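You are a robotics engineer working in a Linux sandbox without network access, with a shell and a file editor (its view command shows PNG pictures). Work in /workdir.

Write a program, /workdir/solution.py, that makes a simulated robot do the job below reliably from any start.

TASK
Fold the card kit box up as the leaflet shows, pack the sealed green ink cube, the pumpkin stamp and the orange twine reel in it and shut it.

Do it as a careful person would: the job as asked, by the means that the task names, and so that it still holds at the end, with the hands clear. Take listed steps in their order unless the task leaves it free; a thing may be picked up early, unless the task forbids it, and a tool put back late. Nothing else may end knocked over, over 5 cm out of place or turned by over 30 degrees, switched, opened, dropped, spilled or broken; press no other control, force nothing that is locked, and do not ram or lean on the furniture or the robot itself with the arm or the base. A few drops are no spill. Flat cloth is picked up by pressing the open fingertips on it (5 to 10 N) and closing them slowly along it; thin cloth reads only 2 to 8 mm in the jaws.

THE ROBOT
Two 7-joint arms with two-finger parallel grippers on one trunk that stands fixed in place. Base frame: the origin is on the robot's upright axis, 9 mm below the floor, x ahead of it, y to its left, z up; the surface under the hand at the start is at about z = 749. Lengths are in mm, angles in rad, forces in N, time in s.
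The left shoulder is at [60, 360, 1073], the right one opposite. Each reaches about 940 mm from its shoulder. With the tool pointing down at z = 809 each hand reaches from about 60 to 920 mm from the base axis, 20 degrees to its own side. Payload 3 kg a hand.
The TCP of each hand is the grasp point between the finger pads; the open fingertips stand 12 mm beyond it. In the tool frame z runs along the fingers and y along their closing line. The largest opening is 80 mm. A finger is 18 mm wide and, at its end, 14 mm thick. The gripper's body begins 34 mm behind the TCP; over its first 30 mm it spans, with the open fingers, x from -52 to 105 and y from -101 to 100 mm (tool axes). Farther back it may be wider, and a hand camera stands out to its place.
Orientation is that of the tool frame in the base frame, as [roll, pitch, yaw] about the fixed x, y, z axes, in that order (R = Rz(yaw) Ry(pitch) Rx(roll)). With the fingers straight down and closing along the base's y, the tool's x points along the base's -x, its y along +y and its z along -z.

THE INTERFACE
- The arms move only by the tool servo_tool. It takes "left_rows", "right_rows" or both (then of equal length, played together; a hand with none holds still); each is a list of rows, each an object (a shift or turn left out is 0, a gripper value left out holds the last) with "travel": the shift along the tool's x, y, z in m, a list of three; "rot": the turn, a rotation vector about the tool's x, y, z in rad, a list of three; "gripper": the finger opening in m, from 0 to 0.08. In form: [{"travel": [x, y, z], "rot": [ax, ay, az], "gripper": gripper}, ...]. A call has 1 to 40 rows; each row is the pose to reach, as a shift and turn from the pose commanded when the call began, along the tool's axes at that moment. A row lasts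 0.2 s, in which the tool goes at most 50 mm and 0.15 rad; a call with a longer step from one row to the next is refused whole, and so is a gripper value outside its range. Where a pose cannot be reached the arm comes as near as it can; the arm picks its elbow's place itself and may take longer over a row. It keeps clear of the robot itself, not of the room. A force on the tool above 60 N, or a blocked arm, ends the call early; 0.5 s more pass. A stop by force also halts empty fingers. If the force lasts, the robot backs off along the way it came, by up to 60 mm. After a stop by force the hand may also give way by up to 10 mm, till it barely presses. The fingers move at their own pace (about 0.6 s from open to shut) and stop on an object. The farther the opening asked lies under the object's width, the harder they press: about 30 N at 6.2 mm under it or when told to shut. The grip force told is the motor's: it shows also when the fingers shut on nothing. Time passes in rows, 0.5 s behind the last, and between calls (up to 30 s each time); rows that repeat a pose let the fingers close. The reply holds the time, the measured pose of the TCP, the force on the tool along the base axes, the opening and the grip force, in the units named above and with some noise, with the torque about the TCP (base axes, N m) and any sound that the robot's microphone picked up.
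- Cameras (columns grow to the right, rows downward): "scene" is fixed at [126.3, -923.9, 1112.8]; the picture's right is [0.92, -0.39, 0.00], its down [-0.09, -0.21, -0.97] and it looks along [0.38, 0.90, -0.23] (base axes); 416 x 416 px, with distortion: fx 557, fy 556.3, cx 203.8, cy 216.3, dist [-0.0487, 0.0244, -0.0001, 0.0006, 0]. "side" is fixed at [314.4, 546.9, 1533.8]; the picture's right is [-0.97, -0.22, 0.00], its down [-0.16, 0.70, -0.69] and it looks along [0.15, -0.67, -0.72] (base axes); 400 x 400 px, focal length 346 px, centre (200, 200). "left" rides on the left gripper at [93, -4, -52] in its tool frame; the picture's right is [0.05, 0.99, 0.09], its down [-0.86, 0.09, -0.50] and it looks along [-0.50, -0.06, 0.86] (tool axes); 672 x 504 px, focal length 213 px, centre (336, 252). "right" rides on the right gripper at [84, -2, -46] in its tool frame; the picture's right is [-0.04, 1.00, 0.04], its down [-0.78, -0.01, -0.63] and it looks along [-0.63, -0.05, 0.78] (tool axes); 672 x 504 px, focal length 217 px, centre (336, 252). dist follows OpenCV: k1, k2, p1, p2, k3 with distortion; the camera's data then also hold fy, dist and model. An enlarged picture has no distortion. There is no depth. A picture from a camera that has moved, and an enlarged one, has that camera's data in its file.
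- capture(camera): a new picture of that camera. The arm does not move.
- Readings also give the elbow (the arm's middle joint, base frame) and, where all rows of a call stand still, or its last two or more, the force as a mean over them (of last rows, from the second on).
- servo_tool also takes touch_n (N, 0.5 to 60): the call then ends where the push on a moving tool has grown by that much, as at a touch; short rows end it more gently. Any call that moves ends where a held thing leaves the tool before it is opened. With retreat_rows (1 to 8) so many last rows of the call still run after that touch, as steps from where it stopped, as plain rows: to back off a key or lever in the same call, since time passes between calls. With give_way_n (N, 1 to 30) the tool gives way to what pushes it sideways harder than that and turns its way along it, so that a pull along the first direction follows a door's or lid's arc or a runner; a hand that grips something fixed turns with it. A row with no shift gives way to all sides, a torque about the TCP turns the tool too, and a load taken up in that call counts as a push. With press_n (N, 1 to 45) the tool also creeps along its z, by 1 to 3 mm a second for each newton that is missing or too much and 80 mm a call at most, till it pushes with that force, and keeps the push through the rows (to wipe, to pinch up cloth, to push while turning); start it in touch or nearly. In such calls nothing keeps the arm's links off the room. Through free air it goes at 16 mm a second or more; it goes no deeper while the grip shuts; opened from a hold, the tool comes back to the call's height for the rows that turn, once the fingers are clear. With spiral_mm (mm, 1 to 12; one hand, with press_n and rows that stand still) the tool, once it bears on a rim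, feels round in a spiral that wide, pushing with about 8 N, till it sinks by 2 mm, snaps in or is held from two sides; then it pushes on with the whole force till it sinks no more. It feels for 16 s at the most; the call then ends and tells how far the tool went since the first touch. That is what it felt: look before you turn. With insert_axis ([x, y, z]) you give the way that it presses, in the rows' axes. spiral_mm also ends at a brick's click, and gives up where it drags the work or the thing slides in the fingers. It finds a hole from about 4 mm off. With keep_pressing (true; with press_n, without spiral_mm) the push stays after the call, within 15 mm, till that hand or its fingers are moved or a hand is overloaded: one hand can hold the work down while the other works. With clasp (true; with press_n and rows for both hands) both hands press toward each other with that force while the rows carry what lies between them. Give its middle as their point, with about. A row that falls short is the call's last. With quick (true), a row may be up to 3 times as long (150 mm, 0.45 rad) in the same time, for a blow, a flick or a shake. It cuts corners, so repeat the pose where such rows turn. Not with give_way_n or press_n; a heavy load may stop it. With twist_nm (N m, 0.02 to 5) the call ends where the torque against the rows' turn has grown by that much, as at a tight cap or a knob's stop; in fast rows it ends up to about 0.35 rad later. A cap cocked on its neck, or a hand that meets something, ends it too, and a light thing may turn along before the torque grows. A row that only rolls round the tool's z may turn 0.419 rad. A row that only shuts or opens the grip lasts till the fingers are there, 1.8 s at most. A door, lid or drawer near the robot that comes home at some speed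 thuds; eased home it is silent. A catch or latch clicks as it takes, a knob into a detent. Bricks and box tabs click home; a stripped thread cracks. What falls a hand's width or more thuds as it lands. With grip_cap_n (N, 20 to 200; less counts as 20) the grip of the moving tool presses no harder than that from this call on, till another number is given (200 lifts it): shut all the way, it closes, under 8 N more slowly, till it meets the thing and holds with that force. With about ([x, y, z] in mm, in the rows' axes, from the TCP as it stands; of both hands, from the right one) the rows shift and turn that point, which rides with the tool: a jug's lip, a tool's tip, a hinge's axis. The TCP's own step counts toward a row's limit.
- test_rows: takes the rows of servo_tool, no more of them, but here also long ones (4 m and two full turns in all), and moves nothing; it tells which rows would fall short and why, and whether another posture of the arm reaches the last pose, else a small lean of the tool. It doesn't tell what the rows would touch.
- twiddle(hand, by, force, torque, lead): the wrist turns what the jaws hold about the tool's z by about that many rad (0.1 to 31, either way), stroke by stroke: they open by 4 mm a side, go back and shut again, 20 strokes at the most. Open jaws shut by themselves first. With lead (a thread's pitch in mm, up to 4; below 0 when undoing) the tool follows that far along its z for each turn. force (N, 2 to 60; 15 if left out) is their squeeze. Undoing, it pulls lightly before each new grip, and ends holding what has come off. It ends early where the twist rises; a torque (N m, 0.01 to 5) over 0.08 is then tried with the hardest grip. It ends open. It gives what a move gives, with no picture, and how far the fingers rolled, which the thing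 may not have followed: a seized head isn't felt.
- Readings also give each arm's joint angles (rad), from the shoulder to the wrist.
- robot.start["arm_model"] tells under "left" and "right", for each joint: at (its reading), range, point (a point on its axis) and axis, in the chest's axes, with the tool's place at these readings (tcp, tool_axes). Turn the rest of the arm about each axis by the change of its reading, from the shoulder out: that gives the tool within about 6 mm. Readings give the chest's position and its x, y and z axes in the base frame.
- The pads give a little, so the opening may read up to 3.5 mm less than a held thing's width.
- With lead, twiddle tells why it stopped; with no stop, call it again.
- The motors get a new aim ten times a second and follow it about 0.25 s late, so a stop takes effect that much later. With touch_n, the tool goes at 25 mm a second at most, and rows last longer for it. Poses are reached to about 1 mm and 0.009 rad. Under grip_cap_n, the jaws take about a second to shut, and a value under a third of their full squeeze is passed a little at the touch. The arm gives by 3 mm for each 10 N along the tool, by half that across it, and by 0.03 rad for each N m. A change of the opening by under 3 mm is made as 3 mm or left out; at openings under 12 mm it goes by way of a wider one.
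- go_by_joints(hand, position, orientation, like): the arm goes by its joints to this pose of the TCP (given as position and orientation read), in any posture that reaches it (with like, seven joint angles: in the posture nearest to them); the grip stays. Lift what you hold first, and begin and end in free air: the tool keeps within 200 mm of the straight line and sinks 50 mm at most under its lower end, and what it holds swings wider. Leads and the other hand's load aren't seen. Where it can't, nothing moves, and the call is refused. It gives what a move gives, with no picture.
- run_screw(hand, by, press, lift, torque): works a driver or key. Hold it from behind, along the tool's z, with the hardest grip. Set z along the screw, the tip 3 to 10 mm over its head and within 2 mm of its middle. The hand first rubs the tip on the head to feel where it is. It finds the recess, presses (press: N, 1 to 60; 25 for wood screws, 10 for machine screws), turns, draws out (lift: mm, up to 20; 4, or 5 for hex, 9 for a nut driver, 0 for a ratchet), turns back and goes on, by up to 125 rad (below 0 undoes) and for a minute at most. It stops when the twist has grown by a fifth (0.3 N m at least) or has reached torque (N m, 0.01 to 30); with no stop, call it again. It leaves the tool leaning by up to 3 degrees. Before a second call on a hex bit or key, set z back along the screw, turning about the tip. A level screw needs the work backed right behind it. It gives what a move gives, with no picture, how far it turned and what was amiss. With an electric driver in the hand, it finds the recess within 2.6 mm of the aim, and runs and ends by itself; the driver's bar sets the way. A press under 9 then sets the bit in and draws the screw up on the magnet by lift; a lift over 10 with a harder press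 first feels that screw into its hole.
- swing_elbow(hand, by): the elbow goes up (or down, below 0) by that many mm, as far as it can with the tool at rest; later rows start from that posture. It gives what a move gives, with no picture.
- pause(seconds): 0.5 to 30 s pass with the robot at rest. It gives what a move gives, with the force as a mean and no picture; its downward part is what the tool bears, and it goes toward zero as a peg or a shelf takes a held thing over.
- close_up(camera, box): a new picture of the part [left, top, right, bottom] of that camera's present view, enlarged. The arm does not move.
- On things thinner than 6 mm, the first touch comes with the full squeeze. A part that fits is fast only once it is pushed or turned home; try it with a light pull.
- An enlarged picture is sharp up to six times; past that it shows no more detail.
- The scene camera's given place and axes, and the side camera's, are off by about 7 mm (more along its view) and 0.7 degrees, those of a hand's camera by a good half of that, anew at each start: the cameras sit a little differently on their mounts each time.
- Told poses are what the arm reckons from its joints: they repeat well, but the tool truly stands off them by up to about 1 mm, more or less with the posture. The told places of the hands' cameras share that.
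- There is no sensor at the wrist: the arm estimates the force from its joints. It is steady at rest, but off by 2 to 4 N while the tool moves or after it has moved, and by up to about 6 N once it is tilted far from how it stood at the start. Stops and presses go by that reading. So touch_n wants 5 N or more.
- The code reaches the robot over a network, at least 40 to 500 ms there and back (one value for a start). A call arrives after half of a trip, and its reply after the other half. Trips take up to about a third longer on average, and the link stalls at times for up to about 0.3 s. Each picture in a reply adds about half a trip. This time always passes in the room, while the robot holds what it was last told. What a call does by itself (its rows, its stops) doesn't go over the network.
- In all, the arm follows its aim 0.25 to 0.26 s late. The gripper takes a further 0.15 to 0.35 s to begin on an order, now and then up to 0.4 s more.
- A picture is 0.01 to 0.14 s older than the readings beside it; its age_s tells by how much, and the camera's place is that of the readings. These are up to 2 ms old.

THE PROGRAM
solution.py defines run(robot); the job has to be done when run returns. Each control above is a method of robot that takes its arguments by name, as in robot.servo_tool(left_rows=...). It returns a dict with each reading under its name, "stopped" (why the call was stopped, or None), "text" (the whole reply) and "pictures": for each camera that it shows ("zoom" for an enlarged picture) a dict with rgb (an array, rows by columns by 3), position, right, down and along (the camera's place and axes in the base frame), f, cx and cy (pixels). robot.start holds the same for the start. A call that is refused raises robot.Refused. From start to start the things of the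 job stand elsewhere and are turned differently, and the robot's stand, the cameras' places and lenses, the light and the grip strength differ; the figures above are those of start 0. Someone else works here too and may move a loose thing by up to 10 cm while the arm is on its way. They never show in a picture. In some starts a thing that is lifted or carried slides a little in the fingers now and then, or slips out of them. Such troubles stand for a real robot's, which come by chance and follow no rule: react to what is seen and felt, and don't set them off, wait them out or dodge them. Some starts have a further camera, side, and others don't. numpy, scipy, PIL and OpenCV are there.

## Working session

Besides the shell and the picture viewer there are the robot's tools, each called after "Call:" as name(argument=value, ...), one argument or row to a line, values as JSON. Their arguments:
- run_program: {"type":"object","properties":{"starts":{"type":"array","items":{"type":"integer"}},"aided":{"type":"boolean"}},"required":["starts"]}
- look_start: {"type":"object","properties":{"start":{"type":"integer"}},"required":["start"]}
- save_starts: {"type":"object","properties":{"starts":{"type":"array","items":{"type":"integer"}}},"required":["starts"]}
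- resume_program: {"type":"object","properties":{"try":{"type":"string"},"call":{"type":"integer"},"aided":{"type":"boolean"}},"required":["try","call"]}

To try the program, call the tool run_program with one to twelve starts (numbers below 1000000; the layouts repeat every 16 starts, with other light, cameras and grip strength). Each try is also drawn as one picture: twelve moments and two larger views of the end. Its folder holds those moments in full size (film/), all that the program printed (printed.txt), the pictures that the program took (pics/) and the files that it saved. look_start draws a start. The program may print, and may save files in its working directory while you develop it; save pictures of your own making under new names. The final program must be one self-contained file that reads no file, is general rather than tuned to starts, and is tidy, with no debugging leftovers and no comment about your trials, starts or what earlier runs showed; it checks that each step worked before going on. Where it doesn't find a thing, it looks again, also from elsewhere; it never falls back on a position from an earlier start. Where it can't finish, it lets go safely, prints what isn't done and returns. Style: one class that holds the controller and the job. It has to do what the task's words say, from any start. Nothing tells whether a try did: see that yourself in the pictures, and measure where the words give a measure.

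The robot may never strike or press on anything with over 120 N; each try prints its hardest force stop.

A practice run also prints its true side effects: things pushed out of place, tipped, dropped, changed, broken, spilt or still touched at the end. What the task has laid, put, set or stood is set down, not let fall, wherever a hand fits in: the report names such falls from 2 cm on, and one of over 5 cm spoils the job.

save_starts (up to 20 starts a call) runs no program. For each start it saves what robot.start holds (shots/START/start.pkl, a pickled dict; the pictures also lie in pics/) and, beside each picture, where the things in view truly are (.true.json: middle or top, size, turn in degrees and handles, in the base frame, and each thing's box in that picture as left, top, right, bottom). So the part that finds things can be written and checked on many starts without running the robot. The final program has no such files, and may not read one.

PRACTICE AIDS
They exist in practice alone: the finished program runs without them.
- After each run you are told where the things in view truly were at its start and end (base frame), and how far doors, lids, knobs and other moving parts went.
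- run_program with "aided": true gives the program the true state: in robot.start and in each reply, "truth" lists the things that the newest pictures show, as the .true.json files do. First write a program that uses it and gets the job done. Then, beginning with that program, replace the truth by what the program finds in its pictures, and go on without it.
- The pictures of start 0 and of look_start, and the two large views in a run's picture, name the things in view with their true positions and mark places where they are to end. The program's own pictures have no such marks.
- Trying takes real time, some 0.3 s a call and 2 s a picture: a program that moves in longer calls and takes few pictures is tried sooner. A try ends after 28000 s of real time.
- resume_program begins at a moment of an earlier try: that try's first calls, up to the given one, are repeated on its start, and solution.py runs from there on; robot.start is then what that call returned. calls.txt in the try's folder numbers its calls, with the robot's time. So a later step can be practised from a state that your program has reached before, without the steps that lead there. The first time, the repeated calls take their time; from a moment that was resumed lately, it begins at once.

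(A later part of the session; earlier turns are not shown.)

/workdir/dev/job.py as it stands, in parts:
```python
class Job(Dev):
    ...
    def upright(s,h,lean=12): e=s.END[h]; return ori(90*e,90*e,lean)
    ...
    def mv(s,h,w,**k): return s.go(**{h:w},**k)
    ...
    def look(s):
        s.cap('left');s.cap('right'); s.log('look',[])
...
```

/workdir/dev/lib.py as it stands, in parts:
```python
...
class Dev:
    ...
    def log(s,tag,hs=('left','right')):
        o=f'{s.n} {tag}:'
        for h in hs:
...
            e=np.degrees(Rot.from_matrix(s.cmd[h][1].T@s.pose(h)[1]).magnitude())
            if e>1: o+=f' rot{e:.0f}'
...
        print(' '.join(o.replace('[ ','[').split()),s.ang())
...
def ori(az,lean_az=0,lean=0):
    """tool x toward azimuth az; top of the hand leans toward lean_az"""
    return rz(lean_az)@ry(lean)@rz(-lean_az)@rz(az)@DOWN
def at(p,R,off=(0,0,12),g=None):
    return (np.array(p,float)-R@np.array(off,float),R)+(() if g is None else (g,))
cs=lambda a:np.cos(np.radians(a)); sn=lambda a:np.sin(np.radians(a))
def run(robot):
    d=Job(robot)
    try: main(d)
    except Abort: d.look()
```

```bash
cd /workdir && cat dev/lib.py && cat dev/job.py && cat dev/run.py && cat dev/mk && ls . dev tmp runs
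```

```text
import numpy as np, json, cv2
from scipy.spatial.transform import Rotation as Rot
A=lambda *a: np.array(a,float)
def rx(d): return Rot.from_euler('x',d,degrees=True).as_matrix()
def ry(d): return Rot.from_euler('y',d,degrees=True).as_matrix()
def rz(d): return Rot.from_euler('z',d,degrees=True).as_matrix()
DOWN=np.diag([1.,-1,-1])   # camera toward +x
np.set_printoptions(precision=1,suppress=True,linewidth=200)
SH={'right side':'Rs','left side':'Ls','right front ear':'Rfe','left front ear':'Lfe','right back ear':'Rbe','left back ear':'Lbe','front wall':'fw','wall top':'wt','inner wall':'iw','back wall':'bw','lid':'lid','right lid wing':'Rw','left lid wing':'Lw','lid flap':'fl'}
ARM={'left': {'at': [0.18169, -0.01431, 0.1028, 2.11988, 0.00262, 1.0362, 0.28344], 'range': [[-2.86234, 2.86234], [-1.72788, 1.72788], [-2.86234, 2.86234], [0.10472, 3.03687], [-2.86234, 2.86234], [-0.57596, 3.12414], [-3.64774, 2.07694]], 'point': [[60.0, 360.0, 0.0], [60.0, 360.0, 0.0], [55.6, 360.8, 316.0], [134.7, 337.7, 317.1], [492.2, 233.3, 192.4], [492.2, 233.3, 192.4], [576.7, 208.7, 85.3]], 'axis': [[0.0, 0.0, -1.0], [0.1807, 0.9835, 0.0], [0.014, -0.0026, -0.9999], [0.2806, 0.9598, 0.0015], [-0.8259, 0.2407, 0.5098], [0.2793, 0.9602, -0.0009], [0.0006, 0.0007, 1.0]], 'slides': [False, False, False, False, False, False, False], 'tcp': [576.6, 208.6, -14.7], 'tool_axes': [[-1.0, -0.0003, 0.0006], [-0.0003, 1.0, -0.0007], [-0.0006, -0.0007, -1.0]]}, 'right': {'at': [0.09756, 0.12235, 0.08046, 2.06315, -0.01222, 0.95627, 0.18378], 'range': [[-2.86234, 2.86234], [-1.72788, 1.72788], [-2.86234, 2.86234], [0.10472, 3.03687], [-2.86234, 2.86234], [-0.57596, 3.12414], [-3.64774, 2.07694]], 'point': [[60.0, -360.0, 0.0], [60.0, -360.0, 0.0], [98.4, -356.2, 313.6], [178.9, -341.7, 303.6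], [534.4, -276.5, 149.7], [534.4, -276.5, 149.7], [620.9, -260.3, 42.8]], 'axis': [[0.0, 0.0, 1.0], [-0.0974, 0.9952, 0.0], [0.1214, 0.0119, 0.9925], [-0.1764, 0.9843, 0.0098], [0.8034, 0.1497, -0.5763], [-0.1834, 0.983, -0.0002], [0.0003, -0.0001, -1.0]], 'slides': [False, False, False, False, False, False, False], 'tcp': [620.9, -260.4, -57.2], 'tool_axes': [[-1.0, -0.0006, -0.0003], [-0.0006, 1.0, -0.0001], [0.0003, -0.0001, -1.0]]}}
class Abort(Exception): pass
class Dev:
    def __init__(s,robot):
        s.r=robot; s.st=robot.start; s.cmd={}; s.T={}; s.grip={}; s.n=0
        s.take(robot.start)
        for h in('left','right'): s.sync(h); s.grip[h]=s.st[h+'_finger_gap']
        s.O=np.zeros(3); s.B=np.eye(3)
    def take(s,r):
        if 'left_position' in r: s.st=r
        s.fresh=set()
        for t in r.get('truth') or []: s.T[t['name']]=t; s.fresh.add(t['name'])
        return r
    def pose(s,h): return np.array(s.st[h+'_position']),Rot.from_euler('xyz',s.st[h+'_orientation']).as_matrix()
    def sync(s,h): s.cmd[h]=s.pose(h)
    def frame(s,z=None):
        t=s.T['card kit box']; s.O=A(t['centre'][0],t['centre'][1],t['foot_top_z'][0] if z is None else z); s.B=rz(t['yaw'])
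    def loc(s,h,meas=False):
        p,R=s.pose(h) if meas else s.cmd[h]; return s.B.T@(p-s.O),s.B.T@R
    def go(s,left=None,right=None,v=200,w=0.7,hold=0,tag=None,**kw):
        """waypoints (p,R[,grip]) in box frame"""
        W={h:(x if isinstance(x,list) else [x]) for h,x in(('left',left),('right',right)) if x is not None}
        m=max(len(x) for x in W.values()); cur={h:s.cmd[h] for h in W}; path={h:[] for h in W}
        for i in range(m):
            tg={};n=1
            for h,x in W.items():
                q=x[min(i,len(x)-1)]
                p=cur[h][0] if q[0] is None else s.O+s.B@np.array(q[0],float); R=cur[h][1] if q[1] is None else s.B@q[1]
                rv=Rot.from_matrix(cur[h][1].T@R).as_rotvec(); tg[h]=(p,R,rv,q[2] if len(q)>2 else None)
                n=max(n,int(np.ceil(max(np.linalg.norm(p-cur[h][0])/(v*.2),np.linalg.norm(rv)/(w*.2)))))
            for h,(p,R,rv,g) in tg.items():
                for k in range(1,n+1): path[h].append((cur[h][0]+(p-cur[h][0])*k/n,cur[h][1]@Rot.from_rotvec(rv*k/n).as_matrix(),g))
                cur[h]=(p,R)
        for h in W: path[h]+=[path[h][-1]]*hold
        N=len(path[h])
        for a in range(0,N,40):
            rows={}
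            for h in W:
                p0,R0=s.cmd[h]; rows[h+'_rows']=[]
                for p,R,g in path[h][a:a+40]:
                    d=dict(travel=list(R0.T@(p-p0)/1000),rot=list(Rot.from_matrix(R0.T@R).as_rotvec()))
                    if g is not None: d['gripper']=g/1000
                    rows[h+'_rows'].append(d)
                s.cmd[h]=(p,R)
            r=s.take(s.r.servo_tool(**rows,**kw)); s.n+=1
            ex=[l for l in r['text'].split('\n') if not l.startswith(('stops so','t:','left_','right_','chest','left joints','right joints','truth'))]
            if ex: print('  !',ex)
            if 'out of reach' in r['text'] or 'passed its limit' in r['text']:
                s.log('ABORT'); raise Abort()
            if r['stopped']:
                for h in W: s.sync(h)
                break
        if tag is not None: s.log(tag,list(W))
        return r
    def fk(s,h,q):
        m=ARM[h]; R=np.eye(3); t=np.array(s.st['chest position'],float); ax=[]
        for a,c,d in zip(np.array(m['axis']),np.array(m['point']),q-m['at']):
            ax.append((R@a,R@c+t)); Q=Rot.from_rotvec(a*d).as_matrix(); t=t+R@(c-Q@c); R=R@Q
        p=R@m['tcp']+t
        return p,R@np.array(m['tool_axes']).T,np.array([np.r_[np.cross(a,p-c)/300,a] for a,c in ax]).T
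    def ik(s,h,p,R,q5=-.9):
        lo,hi=np.array(ARM[h]['range']).T; best=None
        for q7 in(-.8,-2.6,1.):
            q=A(0,.8,.6,2,q5,.6,q7)
            for _ in range(60):
                p1,R1,J=s.fk(h,q); e=np.r_[(p-p1)/300,Rot.from_matrix(R@R1.T).as_rotvec()]; J[:,4]=0
                if np.linalg.norm(e)<1e-3: return q
                d=J.T@np.linalg.solve(J@J.T+1e-4*np.eye(6),e); q=np.clip(q+d*min(1,.4/abs(d).max()),lo,hi)
    def place(s,h,w,q5=-.9,tag='place'):
        p,R=s.O+s.B@w[0],s.B@w[1]; q=s.ik(h,p,R,q5)
        s.take(s.r.go_by_joints(hand=h,position=list(p),orientation=list(Rot.from_matrix(R).as_euler('xyz')),like=list(q))); s.n+=1
        s.cmd[h]=(p,R); s.log(tag,[h])
    def test(s,h,ws):
        p0,R0=s.cmd[h]
        rows=[dict(travel=list(R0.T@(s.O+s.B@q[0]-p0)/1000),rot=list(Rot.from_matrix(R0.T@s.B@q[1]).as_rotvec())) for q in ws]
        s.n+=1; return s.r.test_rows(**{h+'_rows':rows})
    def log(s,tag,hs=('left','right')):
        o=f'{s.n} {tag}:'
        for h in hs:
            o+=f" {h[0]}{s.loc(h,1)[0]} e{s.loc(h,1)[0]-s.loc(h)[0]} F{s.B.T@np.array(s.st[h+'_wrist_force'])} g{s.st[h+'_finger_gap']} w{s.st[h+'_joint angles'][4]:.1f}"
            e=np.degrees(Rot.from_matrix(s.cmd[h][1].T@s.pose(h)[1]).magnitude())
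            if e>1: o+=f' rot{e:.0f}'
            if tag=='ABORT' or tag.endswith('*'): o+=f" el{s.st[h+'_elbow']} q{np.round(s.st[h+'_joint angles'],2).tolist()}"
        print(' '.join(o.replace('[ ','[').split()),s.ang())
    def ang(s,full=False):
        o=[]; last=getattr(s,'last',{})
        for k,n in SH.items():
            t=s.T.get('card kit box '+k)
            if t and (full or t['now']!=last.get(n,0)): o.append(f"{n}={t['now']:.0f}"+('' if t['name'] in s.fresh else '?')); last[n]=t['now']
        t=s.T.get('card kit box')
        if t:
            b=(tuple(t['centre']),t['yaw'],t['tilt'])
            if b!=last.get('b'): o.append(f"box{t['centre']},{t['yaw']},{t['tilt']}".replace('.0','')); last['b']=b
        s.last=last
        return '| '+' '.join(o)
    def cap(s,cam):
        s.n+=1; return s.take(s.r.capture(camera=cam))['pictures'][cam]
    def zoom(s,cam,P,X,half):
        d=np.array(X)-P['position']; z=d@P['along']; c=A(P['cx']+P['f']*(d@P['right'])/z,P['cy']+P['f']*(d@P['down'])/z); r=half*P['f']/z
        s.n+=1; return s.take(s.r.close_up(camera=cam,box=[int(max(0,x)) for x in(c[0]-r,c[1]-r,c[0]+r,c[1]+r)]))['pictures']['zoom']
def ori(az,lean_az=0,lean=0):
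    """tool x toward azimuth az; top of the hand leans toward lean_az"""
    return rz(lean_az)@ry(lean)@rz(-lean_az)@rz(az)@DOWN
def at(p,R,off=(0,0,12),g=None):
    return (np.array(p,float)-R@np.array(off,float),R)+(() if g is None else (g,))
cs=lambda a:np.cos(np.radians(a)); sn=lambda a:np.sin(np.radians(a))

def run(robot):
    d=Job(robot)
    try: main(d)
    except Abort: d.look()
class Job(Dev):
    END={'left':1,'right':-1}
    def upright(s,h,lean=12): e=s.END[h]; return ori(90*e,90*e,lean)
    def F(s,h): return s.B.T@np.array(s.st[h+'_wrist_force'])
    def mv(s,h,w,**k): return s.go(**{h:w},**k)
    def shift(s,h,d,g=None):
        p,R=s.loc(h); return (p+np.array(d,float),R)+(() if g is None else (g,))
    def posture(s,h):
        if not -1.5<s.st[h+'_joint angles'][4]<-.6: s.place(h,s.loc(h),tag='posture')
    def hold(s,h,v=40,N=28):
        R=s.upright(h); e=s.END[h]
        s.mv(h,[at((0,e*(v+15),75),R,g=70),at((0,e*v,12),R)],v=200); f0=s.F(h)[2]
        s.mv(h,[at((0,e*v,-4),R)],v=40)
        f=s.F(h)[2]-f0
        if abs(f-N)>4: s.mv(h,s.shift(h,(0,0,np.clip((f-N)*.35,-4,4))),v=40)
        s.log('hold',[h])
    def unhold(s,h):
        e=s.END[h]; s.mv(h,[s.shift(h,(0,0,20)),at((0,e*55,75),s.upright(h)),at((0,e*90,90),s.upright(h))],v=200)
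    def side(s,h,k):
        e=s.END[h]; v=45
        if k<0: P=lambda u,z,g=0: at((k*(u+14),v*e,z),ori(90*e),g=0)
        else: P=lambda u,z,g=70: at((u,v*e,z-.3),ori(90*e,0,4.5),(0,g/2*e,12),g)
        arc=lambda r,dz,aa:[P(76.5+r*cs(a),dz+r*sn(a)) for a in aa]
        s.mv(h,[P(124,60),P(124,8)],v=240)
        s.mv(h,[P(123,-.5),P(111.5,-.5)],v=30,tag='pre')
        s.mv(h,arc(35,0,(10,20,32)),v=16,hold=1,tag='p1')
        s.mv(h,[P(122,14),P(123,.5)],v=100,tag='rest')
        s.mv(h,[P(114,.5)]+arc(37,-3,(20,32,45,60))+[P(80,29,50),P(63,27,50)],v=40,hold=8,tag='p2')
        s.mv(h,[P(100,32,50),P(102,70,50)],v=200,tag='rel')
    def ear(s,h,k):
        e=s.END[h]; R=s.upright(h,10)
        P=lambda u,v,z,t=0: at((k*u,e*v,z),ry(-t)@R,g=0)
        t=12*(k>0)
        s.mv(h,[P(122,92,75,t)],v=240); s.posture(h)
        s.mv(h,[P(122,92,22,t)],v=240)
        s.mv(h,[P(95,100,22,t/2),P(70,97,25),P(52,80,30),P(49,63.5,30)],v=80,hold=8,tag='ear')
        s.mv(h,[P(40,100,35),P(40,105,75)],v=200,tag='rel')
    def drag(s,du,dv):
        R=ori(180)
        s.place('right',at((-140,50,60),R))
        s.go(right=at((-140,50,8),R,g=80),v=200)
        s.go(right=at((-140,50,1),R),v=30)
        s.go(right=at((-127+du,50,1),R),v=60,tag='pushed')
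        s.go(right=[at((-135+du,50,1),R),at((-135+du,50,100),R)],v=200)
    def sides(s):
        s.hold('left'); s.side('right',-1)
        s.unhold('left'); s.hold('right'); s.side('left',1)
    def ears(s):
        s.ear('left',1); s.ear('left',-1); s.posture('left')
        s.unhold('right'); s.hold('left')
        s.ear('right',1); s.ear('right',-1)
    def look(s):
        s.cap('left');s.cap('right'); s.log('look',[])
    def free(s,up=None):
        s.look(); s.frame(735.3)
        for h in('left','right'):
            if s.loc(h)[0][2]<40 and up is None: s.mv(h,s.shift(h,(0,0,45)))
            s.sync(h); s.place(h,s.loc(h))
        s.frame(735.3)
    def hold_far(s):
        R=s.upright('left'); P=lambda u,z: at((u-40,34,z),R,g=80)
        s.go(left=[P(108,70),P(108,24)],v=200)
        s.go(left=[P(77,24),P(77,12)],v=80)
        s.go(left=[P(76,-4)],v=40,tag='hold far')
    def front(s):
        h='right'; R=ori(270)
        P=lambda d,z,R=R: at((0,d-66.5,z),R,(-8.75,0,12),0)
        s.mv(h,[P(-96,75),P(-96,8)],v=200)
        s.mv(h,[P(-96,-1)],v=30); z=s.loc(h,1)[0][2]-12+.6; print(z)
        s.mv(h,[P(-96,z),P(-90,z),P(-84.5,z+.5)],v=30,tag='pre')
        s.mv(h,[P(-48-36*cs(a),z+35*sn(a)) for a in(10,20,32)],v=16,hold=1,tag='p1')
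        s.mv(h,[P(-94,14),P(-95,z+.5)],v=100,tag='rest')
        s.mv(h,[P(-85,z+.5),P(-83,14),P(-77,27)],v=30,tag='p2')
        s.mv(h,[P(-63,45,s.upright(h,6)),P(-50,56,s.upright(h,12))],v=60,tag='p3')
        s.mv(h,[P(-35,64,s.upright(h,16))],v=60,tag='p4')
        if s.T['card kit box front wall']['now']<25: raise Abort()
        P=s.span
        s.mv(h,[P(-90,-33,64),P(-108,-30,66)],v=60,hold=3,tag='tilt')
        s.mv(h,[P(-108,-12,70)],v=60,tag='up')
        s.mv(h,[P(-77,-12,70)],v=60,tag='side in'); s.look()
        for w in((3,70,-15,24),(15,66,-8,22),(27,58,0,17),(34,48,0,11)): s.mv(h,[P(-77,*w)],v=40,tag='roll')
    def span(s,u,d,z,az=-22,tilt=24):
        R=rz(az)@ry(-tilt)@s.upright('right',16)
        p=at((0,d-66.5,z),R,(-8.75,-42,12))[0]; p[0]=u-(R@A(-8.75,40,12))[0]
        return p,R,80
def main(d):
    d.free()
    d.unhold('left'); d.hold('right'); d.hold_far(); d.unhold('right'); d.front()
    d.look()
cd /workdir; cat dev/lib.py dev/job.py dev/run.py > solution.py; python3 -m py_compile solution.py
.:
__pycache__
dev
pics
runs
shots
solution.py
start0
tmp

dev:
e1.py
e2.py
e3.py
job.py
lib.py
mk
run.py

runs:
002_start0
003_start0
004_start0
005_start6
006_start6
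007_start6
008_start1
009_start1
010_start1
011_start1
012_start1
013_start1
014_start1
015_start6
016_start1
017_start1
018_start1
019_start1
020_start1
021_start1
022_start1
023_start1
024_start1
025_start1
026_start1
027_start1
028_start1
029_start1

tmp:
a.png
arm.py
b.png
comp.py
lay.py
m0.png
m1.png
m2.png
m3.png
mont.py
post.py
rect.py
sum.py
top.py
```

```bash
cd /workdir && cat tmp/mont.py && ls runs/029_start1 runs/029_start1/* && cat runs/029_start1/printed.txt && ls pics start0 start0/pics runs/002_start0/pics
```

```text
import sys,cv2,numpy as np
def mont(fs,cols=2,h=504,flip=False,out='tmp/a.png'):
    ims=[]
    for f in fs:
        a=cv2.imread(f) if isinstance(f,str) else f
        a=cv2.resize(a,(int(a.shape[1]*h/a.shape[0]),h),interpolation=cv2.INTER_AREA if a.shape[0]>h else cv2.INTER_CUBIC)
        if flip:a=a[::-1,::-1].copy()
        if isinstance(f,str): cv2.putText(a,f.split('/')[-1][:-4],(3,14),0,0.5,(0,255,255),1)
        ims.append(a)
    w=max(a.shape[1] for a in ims)
    ims=[np.pad(a,((0,0),(0,w-a.shape[1]),(0,0))) for a in ims]
    while len(ims)%cols: ims.append(ims[0]*0)
    cv2.imwrite(out,np.vstack([np.hstack(ims[i:i+cols]) for i in range(0,len(ims),cols)]))
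if __name__=='__main__':
    mont(sys.argv[4:],int(sys.argv[1]),int(sys.argv[2]),int(sys.argv[3]))
runs/029_start1/calls.txt
runs/029_start1/film.png
runs/029_start1/printed.txt
runs/029_start1/solution.py

runs/029_start1:
calls.txt
film
film.png
pics
printed.txt
solution.py

runs/029_start1/film:
00_102s.png
01_108s.png
02_108s.png
03_114s.png
04_114s.png
05_121s.png
06_121s.png
07_129s.png
08_129s.png
09_136s.png
10_136s.png
11_136s.png

runs/029_start1/pics:
076_left.json
076_left.png
077_right.json
077_right.png
101_left.json
101_left.png
103_right.json
103_right.png
2 look: | Rs=59 Ls=55 Rfe=58 Lfe=58 Rbe=62 Lbe=60 box[525, 205, 737],2,0
4 place: l[0.8 41.4 52.1] e[0.1 -0. -0.2] F[0.5 0.7 -1. ] g69.8 w-0.9 | Rs=59
5 place: r[-39.2 -107.7 84.8] e[0.6 0.3 -0.9] F[-0. -1.2 0.5] g0.0 w-0.9 | 
9 hold: r[ 0.3 -42.3 16.8] e[0.3 0.2 12.7] F[-5.2 -6.2 26.1] g69.8 w-0.9 | Rfe=58 box[525, 206, 737],2,0
12 hold far: l[38.1 36.4 16.1] e[2.1 -0.1 8.4] F[3.8 -0.2 18.5] g80.0 w-0.9 | Rs=90
1.1
16 pre: r[ 0.4 -161. 13.7] e[0.4 -1.3 0.1] F[-0.9 -6.7 0.9] g0.0 w-1.0 | Rs=89
17 p1: r[ -0.1 -154.1 30.9] e[-0.1 -0.3 -0.7] F[-1.1 0.1 0.4] g0.0 w-0.9 | fw=1 wt=1 iw=1
18 rest: r[ 0.1 -170.3 13.1] e[0.1 -0.1 -0.5] F[-0.6 -1. -0.4] g0.0 w-1.0 | 
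19 p2: r[ 0.2 -155. 38.3] e[0.2 -2.8 -0.7] F[-1.6 -6.8 0.1] g0.0 w-0.9 | Rs=89 Rfe=58 fw=6 wt=14 iw=12
20 p3: r[ -0. -127.5 66.1] e[-0. 0.1 0.2] F[-0.8 0.1 -0.4] g0.0 w-0.9 | Rs=89 Rfe=58 fw=-0 wt=18 iw=-1 box[524, 206, 737],2,0
21 p4: r[ 0.1 -113.1 72.8] e[0.1 0.1 -0.3] F[0.2 -2.1 -0.5] g0.0 w-0.9 | 
23 look: | 
pics:

runs/002_start0/pics:
000_left.json
000_left.png
000_right.json
000_right.png
000_scene.json
000_scene.png
000_side.json
000_side.png
002_zoom.json
002_zoom.png
003_left.json
003_left.png

start0:
pics

start0/pics:
000_left.json
000_left.png
000_right.json
000_right.png
000_scene.json
000_scene.png
000_side.json
000_side.png
```

View /workdir/runs/029_start1/film.png

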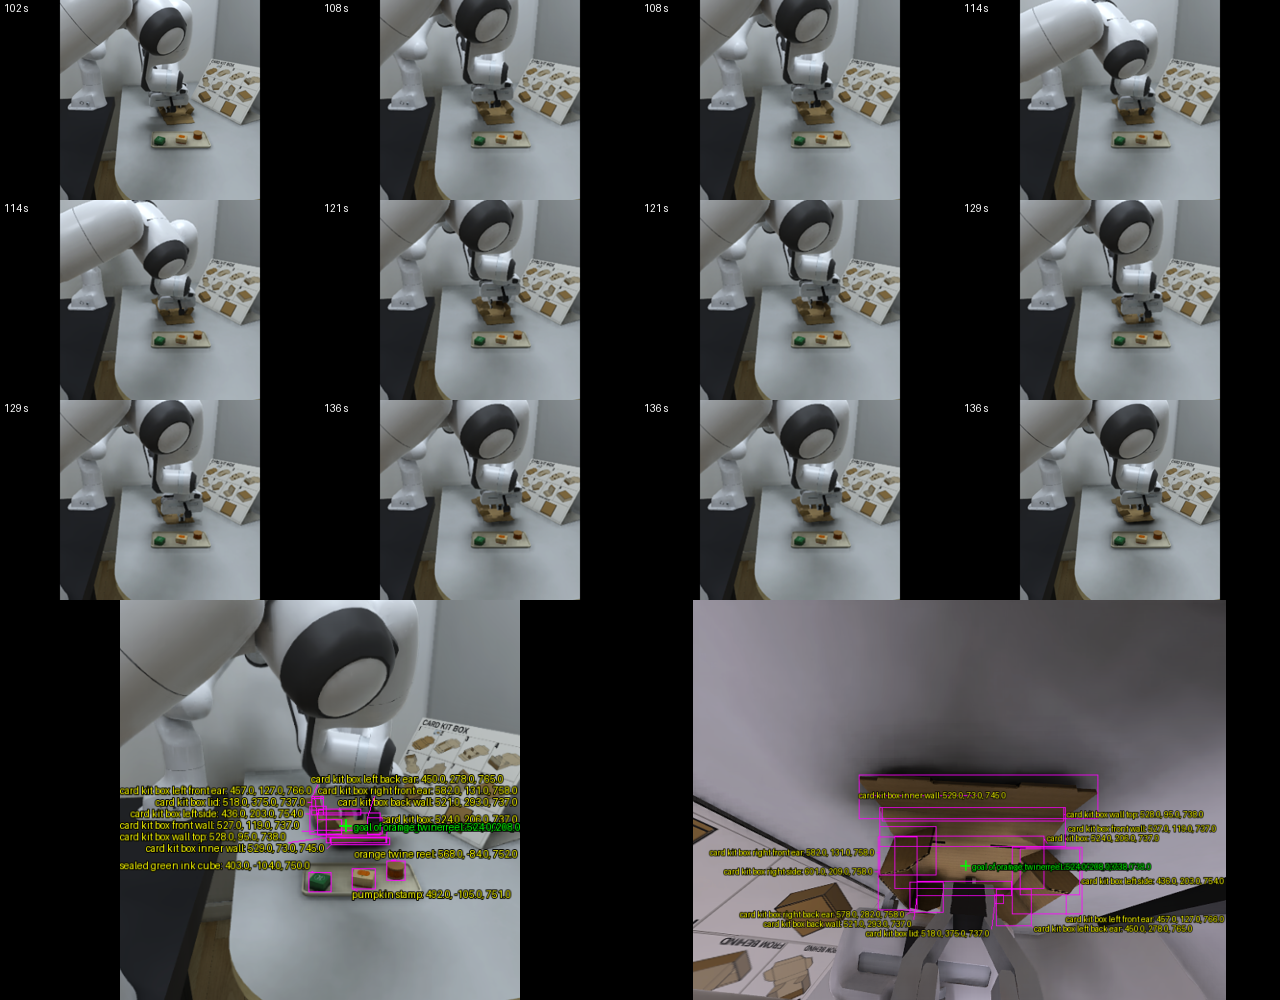

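View /workdir/runs/002_start0/pics/002_zoom.png

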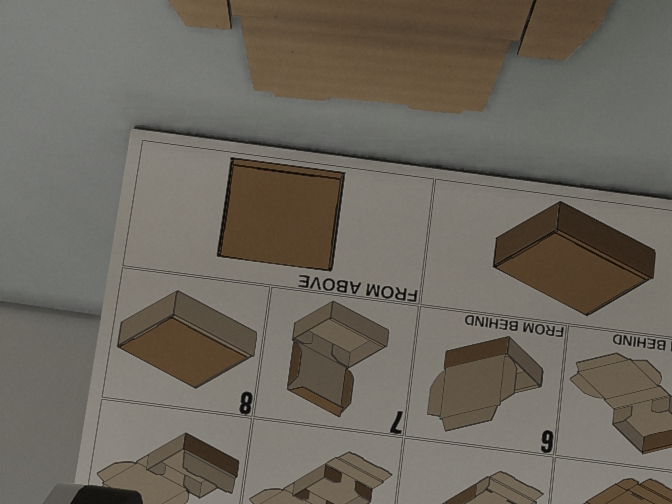

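```bash
cd /workdir && tail -32 runs/029_start1/calls.txt | cut -c1-160; ls runs/002_start0/pics runs/003_start0/pics runs/004_start0/pics
```

```text
46 84.8 s servo_tool
47 86.8 s servo_tool
48 88.0 s servo_tool
49 92.0 s servo_tool
50 93.5 s servo_tool
51 95.8 s servo_tool
52 97.0 s servo_tool
53 101.8 s servo_tool
54 103.2 s servo_tool
55 103.5 s capture
56 103.9 s capture
57 105.3 s servo_tool
58 107.1 s go_by_joints
59 108.1 s go_by_joints
60 109.5 s servo_tool
61 111.9 s servo_tool
62 113.2 s servo_tool
63 114.2 s servo_tool
64 116.1 s servo_tool
65 117.5 s servo_tool
66 118.9 s servo_tool
67 121.3 s servo_tool
68 123.2 s servo_tool
69 124.4 s servo_tool
70 125.8 s servo_tool
71 129.0 s servo_tool
72 130.2 s servo_tool
73 132.6 s servo_tool
74 134.2 s servo_tool
75 135.5 s servo_tool
76 135.8 s capture
77 136.2 s capture
runs/002_start0/pics:
000_left.json
000_left.png
000_right.json
000_right.png
000_scene.json
000_scene.png
000_side.json
000_side.png
002_zoom.json
002_zoom.png
003_left.json
003_left.png

runs/003_start0/pics:
000_left.json
000_left.png
000_right.json
000_right.png
000_scene.json
000_scene.png
000_side.json
000_side.png
002_left.json
002_left.png
003_zoom.json
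003_zoom.png
004_zoom.json
004_zoom.png
005_zoom.json
005_zoom.png
006_zoom.json
006_zoom.png
009_left.json
009_left.png
010_zoom.json
010_zoom.png
011_zoom.json
011_zoom.png
012_zoom.json
012_zoom.png
013_zoom.json
013_zoom.png
014_zoom.json
014_zoom.png
015_zoom.json
015_zoom.png
016_zoom.json
016_zoom.png
017_zoom.json
017_zoom.png

runs/004_start0/pics:
000_left.json
000_left.png
000_right.json
000_right.png
000_scene.json
000_scene.png
000_side.json
000_side.png
002_zoom.json
002_zoom.png
003_zoom.json
003_zoom.png
006_zoom.json
006_zoom.png
007_zoom.json
007_zoom.png
009_zoom.json
009_zoom.png
012_zoom.json
012_zoom.png
```

```bash
cd /workdir && python3 - <<'E'
s=open('dev/lib.py').read()
s=s.replace("""        s.O=np.zeros(3); s.B=np.eye(3)
    def take""","""        s.O=np.zeros(3); s.B=np.eye(3); s.states={}; s.mem={}
        if RESUME:
            z=RESUME; s.n=z['n']; s.O=np.array(z['O']); s.B=np.array(z['B']); s.mem=z['mem']
            s.cmd={h:(np.array(p),np.array(R)) for h,(p,R) in z['cmd'].items()}
            s.T={**z['T'],**s.T}
    def keep(s):
        s.states[s.n]=dict(n=s.n,O=s.O.tolist(),B=s.B.tolist(),cmd={h:(p.tolist(),R.tolist()) for h,(p,R) in s.cmd.items()},mem=dict(s.mem),T=dict(s.T))
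    def take""")
s=s.replace("""            r=s.take(s.r.servo_tool(**rows,**kw)); s.n+=1
""","""            r=s.take(s.r.servo_tool(**rows,**kw)); s.n+=1; s.keep()
""")
s=s.replace("""        s.cmd[h]=(p,R); s.log(tag,[h])""","""        s.cmd[h]=(p,R); s.keep(); s.log(tag,[h])""")
s=s.replace("""    def log(s,tag,hs=('left','right')):
""","""    def log(s,tag,hs=('left','right')):
        s.keep()
""")
s=s.replace("""    except Abort: d.look()
""","""    except Abort: d.look()
    finally: json.dump(d.states,open('states.json','w'))
""")
open('dev/lib.py','w').write(s)
open('dev/mk','w').write('''cd /workdir
python3 - "$@" <<'F' > solution.py
import sys,json,glob
if len(sys.argv)>1:
    f=glob.glob('runs/%03d_*/**/states.json'%int(sys.argv[1]),recursive=True)[0]
    print('RESUME=',repr(json.load(open(f))[sys.argv[2]]))
else: print('RESUME=None')
F
cat dev/lib.py dev/job.py dev/run.py >> solution.py; python3 -m py_compile solution.py
''')
j=open('dev/job.py').read()
a=j.index("        s.mv(h,[P(-48-36*cs(a)"); b=j.index("        if s.T['card kit box front wall']")
j=j[:a]+"""        s.mv(h,[P(-83,8),P(-81,16),P(-76,27)],v=16,tag='p1')
        s.mv(h,[P(-68,37)],v=30,hold=1,tag='p1b')
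        s.mv(h,[P(-90,30),P(-96,14),P(-96,z+1)],v=100,tag='rest')
        s.mv(h,[P(-87,z+1),P(-80,15),P(-72,30)],v=40,tag='p2')
        s.mv(h,[P(-62,42,s.upright(h,6)),P(-47,55,s.upright(h,12))],v=60,tag='p3')
        s.mv(h,[P(-35,62,s.upright(h,16))],v=60,tag='p4')
"""+j[b:]
open('dev/job.py','w').write(j)
E
sh dev/mk
```

```text
(no output)
```

Call:
resume_program(
  try="026_start1",
  call=54,
  aided=true,
)

```text
start 1: the program ran to its end; ended at 137 s after 24 calls; force stops 0; side effects: kit box is still touched; kit box right side is still touched; picture: runs/030_start1/film.png
truly, at the start (base frame, mm): card kit box middle [438.0, 200.0, 737.0], turned 0.0 degrees; sealed green ink cube middle [403.0, -104.0, 750.0], turned -125.0 degrees; card kit box inside top [438.0, 202.0, 738.0], turned 0.0 degrees; pumpkin stamp middle [492.0, -105.0, 751.0], turned 155.0 degrees; orange twine reel middle [568.0, -84.0, 752.0], turned -177.0 degrees; card kit box right side middle [535.0, 199.0, 737.0], turned to 0.0 degrees (shut 90.0, open 0.0); card kit box right back ear middle [535.0, 286.0, 737.0], turned to 0.0 degrees (shut 90.0, open 0.0); card kit box right front ear middle [535.0, 111.0, 737.0], turned to -0.0 degrees (shut 90.0, open 0.0); kit box leaflet middle [839.0, 225.0, 868.0], turned -72.0 degrees; kit goods tray middle [489.0, -88.0, 741.0], turned -98.0 degrees; card kit box back wall middle [438.0, 287.0, 737.0], turned to -0.0 degrees (shut 90.0, open 0.0); card kit box front wall middle [438.0, 113.0, 737.0], turned to -0.0 degrees (shut 90.0, open 0.0); card kit box right lid wing middle [526.0, 371.0, 737.0], turned to 0.0 degrees (shut 90.0, open 0.0); card kit box wall top middle [438.0, 89.0, 737.0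], turned to -0.0 degrees (shut 90.0, open 0.0); card kit box inner wall middle [437.0, 65.0, 737.0], turned to 0.0 degrees (shut 90.0, open 0.0); card kit box lid middle [439.0, 369.0, 737.0], turned to -0.0 degrees (shut 90.0, open 0.0)
truly, at the end (base frame, mm): card kit box middle [524.0, 206.0, 737.0], turned 2.0 degrees; sealed green ink cube middle [403.0, -104.0, 750.0], turned -125.0 degrees; card kit box inside top [524.0, 208.0, 738.0], turned 2.0 degrees; pumpkin stamp middle [492.0, -105.0, 751.0], turned 155.0 degrees; orange twine reel middle [568.0, -84.0, 752.0], turned -177.0 degrees; card kit box right back ear middle [578.0, 282.0, 758.0], turned to 62.3 degrees (shut 90.0, open 0.0); card kit box right side middle [601.0, 209.0, 758.0], turned to 89.2 degrees (shut 90.0, open 0.0); card kit box back wall middle [521.0, 293.0, 737.0], turned to 0.0 degrees (shut 90.0, open 0.0); card kit box wall top middle [528.0, 95.0, 738.0], turned to 1.4 degrees (shut 90.0, open 0.0); card kit box inner wall middle [529.0, 72.0, 739.0], turned to 1.2 degrees (shut 90.0, open 0.0); card kit box front wall middle [527.0, 119.0, 737.0], turned to 0.9 degrees (shut 90.0, open 0.0); card kit box right front ear middle [582.0, 131.0, 758.0], turned to 57.8 degrees (shut 90.0, open 0.0); card kit box left front ear middle [457.0, 127.0, 766.0], turned to 58.1 degrees (shut 90.0, open 0.0); card kit box left back ear middle [450.0, 278.0, 765.0], turned to 60.1 degrees (shut 90.0, open 0.0); card kit box left side middle [436.0, 203.0, 754.0], turned to 55.4 degrees (shut 90.0, open 0.0); card kit box lid middle [518.0, 375.0, 737.0], turned to -0.0 degrees (shut 90.0, open 0.0)
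truly, parts that move: card kit box right side turns from 90 (shut) to 0 (open) degrees: 0 at the start, 0 to 90.7 on the way, 89.2 at the end; card kit box right back ear turns from 90 (shut) to 0 (open) degrees: 0 at the start, 0 to 62.3 on the way, 62.3 at the end; card kit box right front ear turns from 90 (shut) to 0 (open) degrees: -0 at the start, -0 to 57.9 on the way, 57.8 at the end; card kit box back wall turns from 90 (shut) to 0 (open) degrees: -0 at the start, -0 to -0 on the way, 0 at the end; card kit box front wall turns from 90 (shut) to 0 (open) degrees: -0 at the start, -0 to 0.9 on the way, 0.9 at the end; card kit box right lid wing turns from 90 (shut) to 0 (open) degrees: 0 at the start, 0 to 0 on the way, 0 at the end; card kit box wall top turns from 90 (shut) to 0 (open) degrees: -0 at the start, -0 to 1.4 on the way, 1.4 at the end; card kit box inner wall turns from 90 (shut) to 0 (open) degrees: 0 at the start, 0 to 1.3 on the way, 1.2 at the end
2 look: | Rs=59 Ls=55 Rfe=58 Lfe=58 Rbe=62 Lbe=60 box[525, 205, 737],2,0
4 place: l[0.8 41.1 52.4] e[0.2 -0.2 0.5] F[0.3 1. -1.9] g69.8 w-0.9 | Rs=59
5 place: r[-39.2 -107.8 84.9] e[0.7 0.3 -0.8] F[-0.1 -1.3 0.4] g0.0 w-0.9 | 
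9 hold: r[ 0.8 -42.4 16.7] e[0.8 0.1 11.8] F[-5.2 -7.8 24.7] g69.8 w-0.9 | Rfe=58 box[525, 206, 737],2,0
12 hold far: l[37.9 36.5 16.2] e[1.9 0. 8.5] F[4.2 -0.1 19.9] g80.0 w-0.9 | Rs=90
1.000000000000091
16 pre: r[ 0.6 -160.8 13.2] e[0.6 -1.1 -0.3] F[-0.8 -6.2 0.6] g0.0 w-1.0 | Rs=89
17 p1: r[ 0. -150.7 38.9] e[0. 0.6 -0.1] F[-1.7 -0.3 -1.1] g0.0 w-0.9 | fw=1 wt=1 iw=1
18 p1b: r[ 0.5 -142.7 48.5] e[0.5 0.5 -0.5] F[-1.4 -0.9 0. ] g0.0 w-0.9 | iw=1
19 rest: r[ 0.2 -171.6 13.6] e[0.2 -0.4 -0.4] F[-1.2 -1.5 0.1] g0.0 w-1.0 | Rs=89 box[524, 206, 737],2,0
20 p2: r[ -0.3 -147.3 41.7] e[-0.3 -0. -0.3] F[-0.9 0.3 0.1] g0.0 w-0.9 | fw=1
21 p3: r[ 0.5 -124.4 65. ] e[0.5 0.2 0.1] F[-0.4 0.1 0.2] g0.0 w-0.9 | 
22 p4: r[ 0.2 -112.5 71. ] e[0.2 0.7 -0.1] F[0.4 -1.8 0.1] g0.0 w-0.9 | 
24 look: |
```

```bash
cd /workdir && python3 - <<'E'
m=open('dev/mk').read()
m=m.replace("print('RESUME=',repr(json.load(open(f))[sys.argv[2]]))","z=json.load(open(f))[sys.argv[2]]; z['n']=int(sys.argv[-1]); print('RESUME=',repr(z))")
open('dev/mk','w').write(m)
E
cat > dev/run.py <<'E'
def main(s):
    h='right'; R=ori(270); z=1.0
    P=lambda d,z,R=R: at((0,d-66.5,z),R,(-8.75,0,12),0)
    s.mv(h,[P(-90,z),P(-85,z)],v=30,tag='pre2')
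    s.mv(h,[P(-83,13),P(-77,25)],v=30,tag='p2')
    s.mv(h,[P(-69,31)],v=30,tag='p2b')
    s.mv(h,[P(-58,34,s.upright(h,6))],v=40,tag='p2c')
    s.mv(h,[P(-45,40,s.upright(h,12))],v=40,tag='p2d')
    s.mv(h,[P(-35,52,s.upright(h,16))],v=40,tag='p3')
    s.mv(h,[P(-28,62,s.upright(h,16))],v=40,tag='p4')
    s.look()
E
sh dev/mk 30 19 73; head -c 300 solution.py
```

```text
RESUME= {'n': 73, 'O': [525.0, 205.0, 735.3], 'B': [[0.9993908270190958, -0.03489949670250097, 0.0], [0.03489949670250097, 0.9993908270190958, 0.0], [0.0, 0.0, 1.0]], 'cmd': {'left': [[559.7044147243852, 242.72909043953888, 743.0377712088056], [[-0.034136858966368464, 0.9993908270190957, 0.007256013
```

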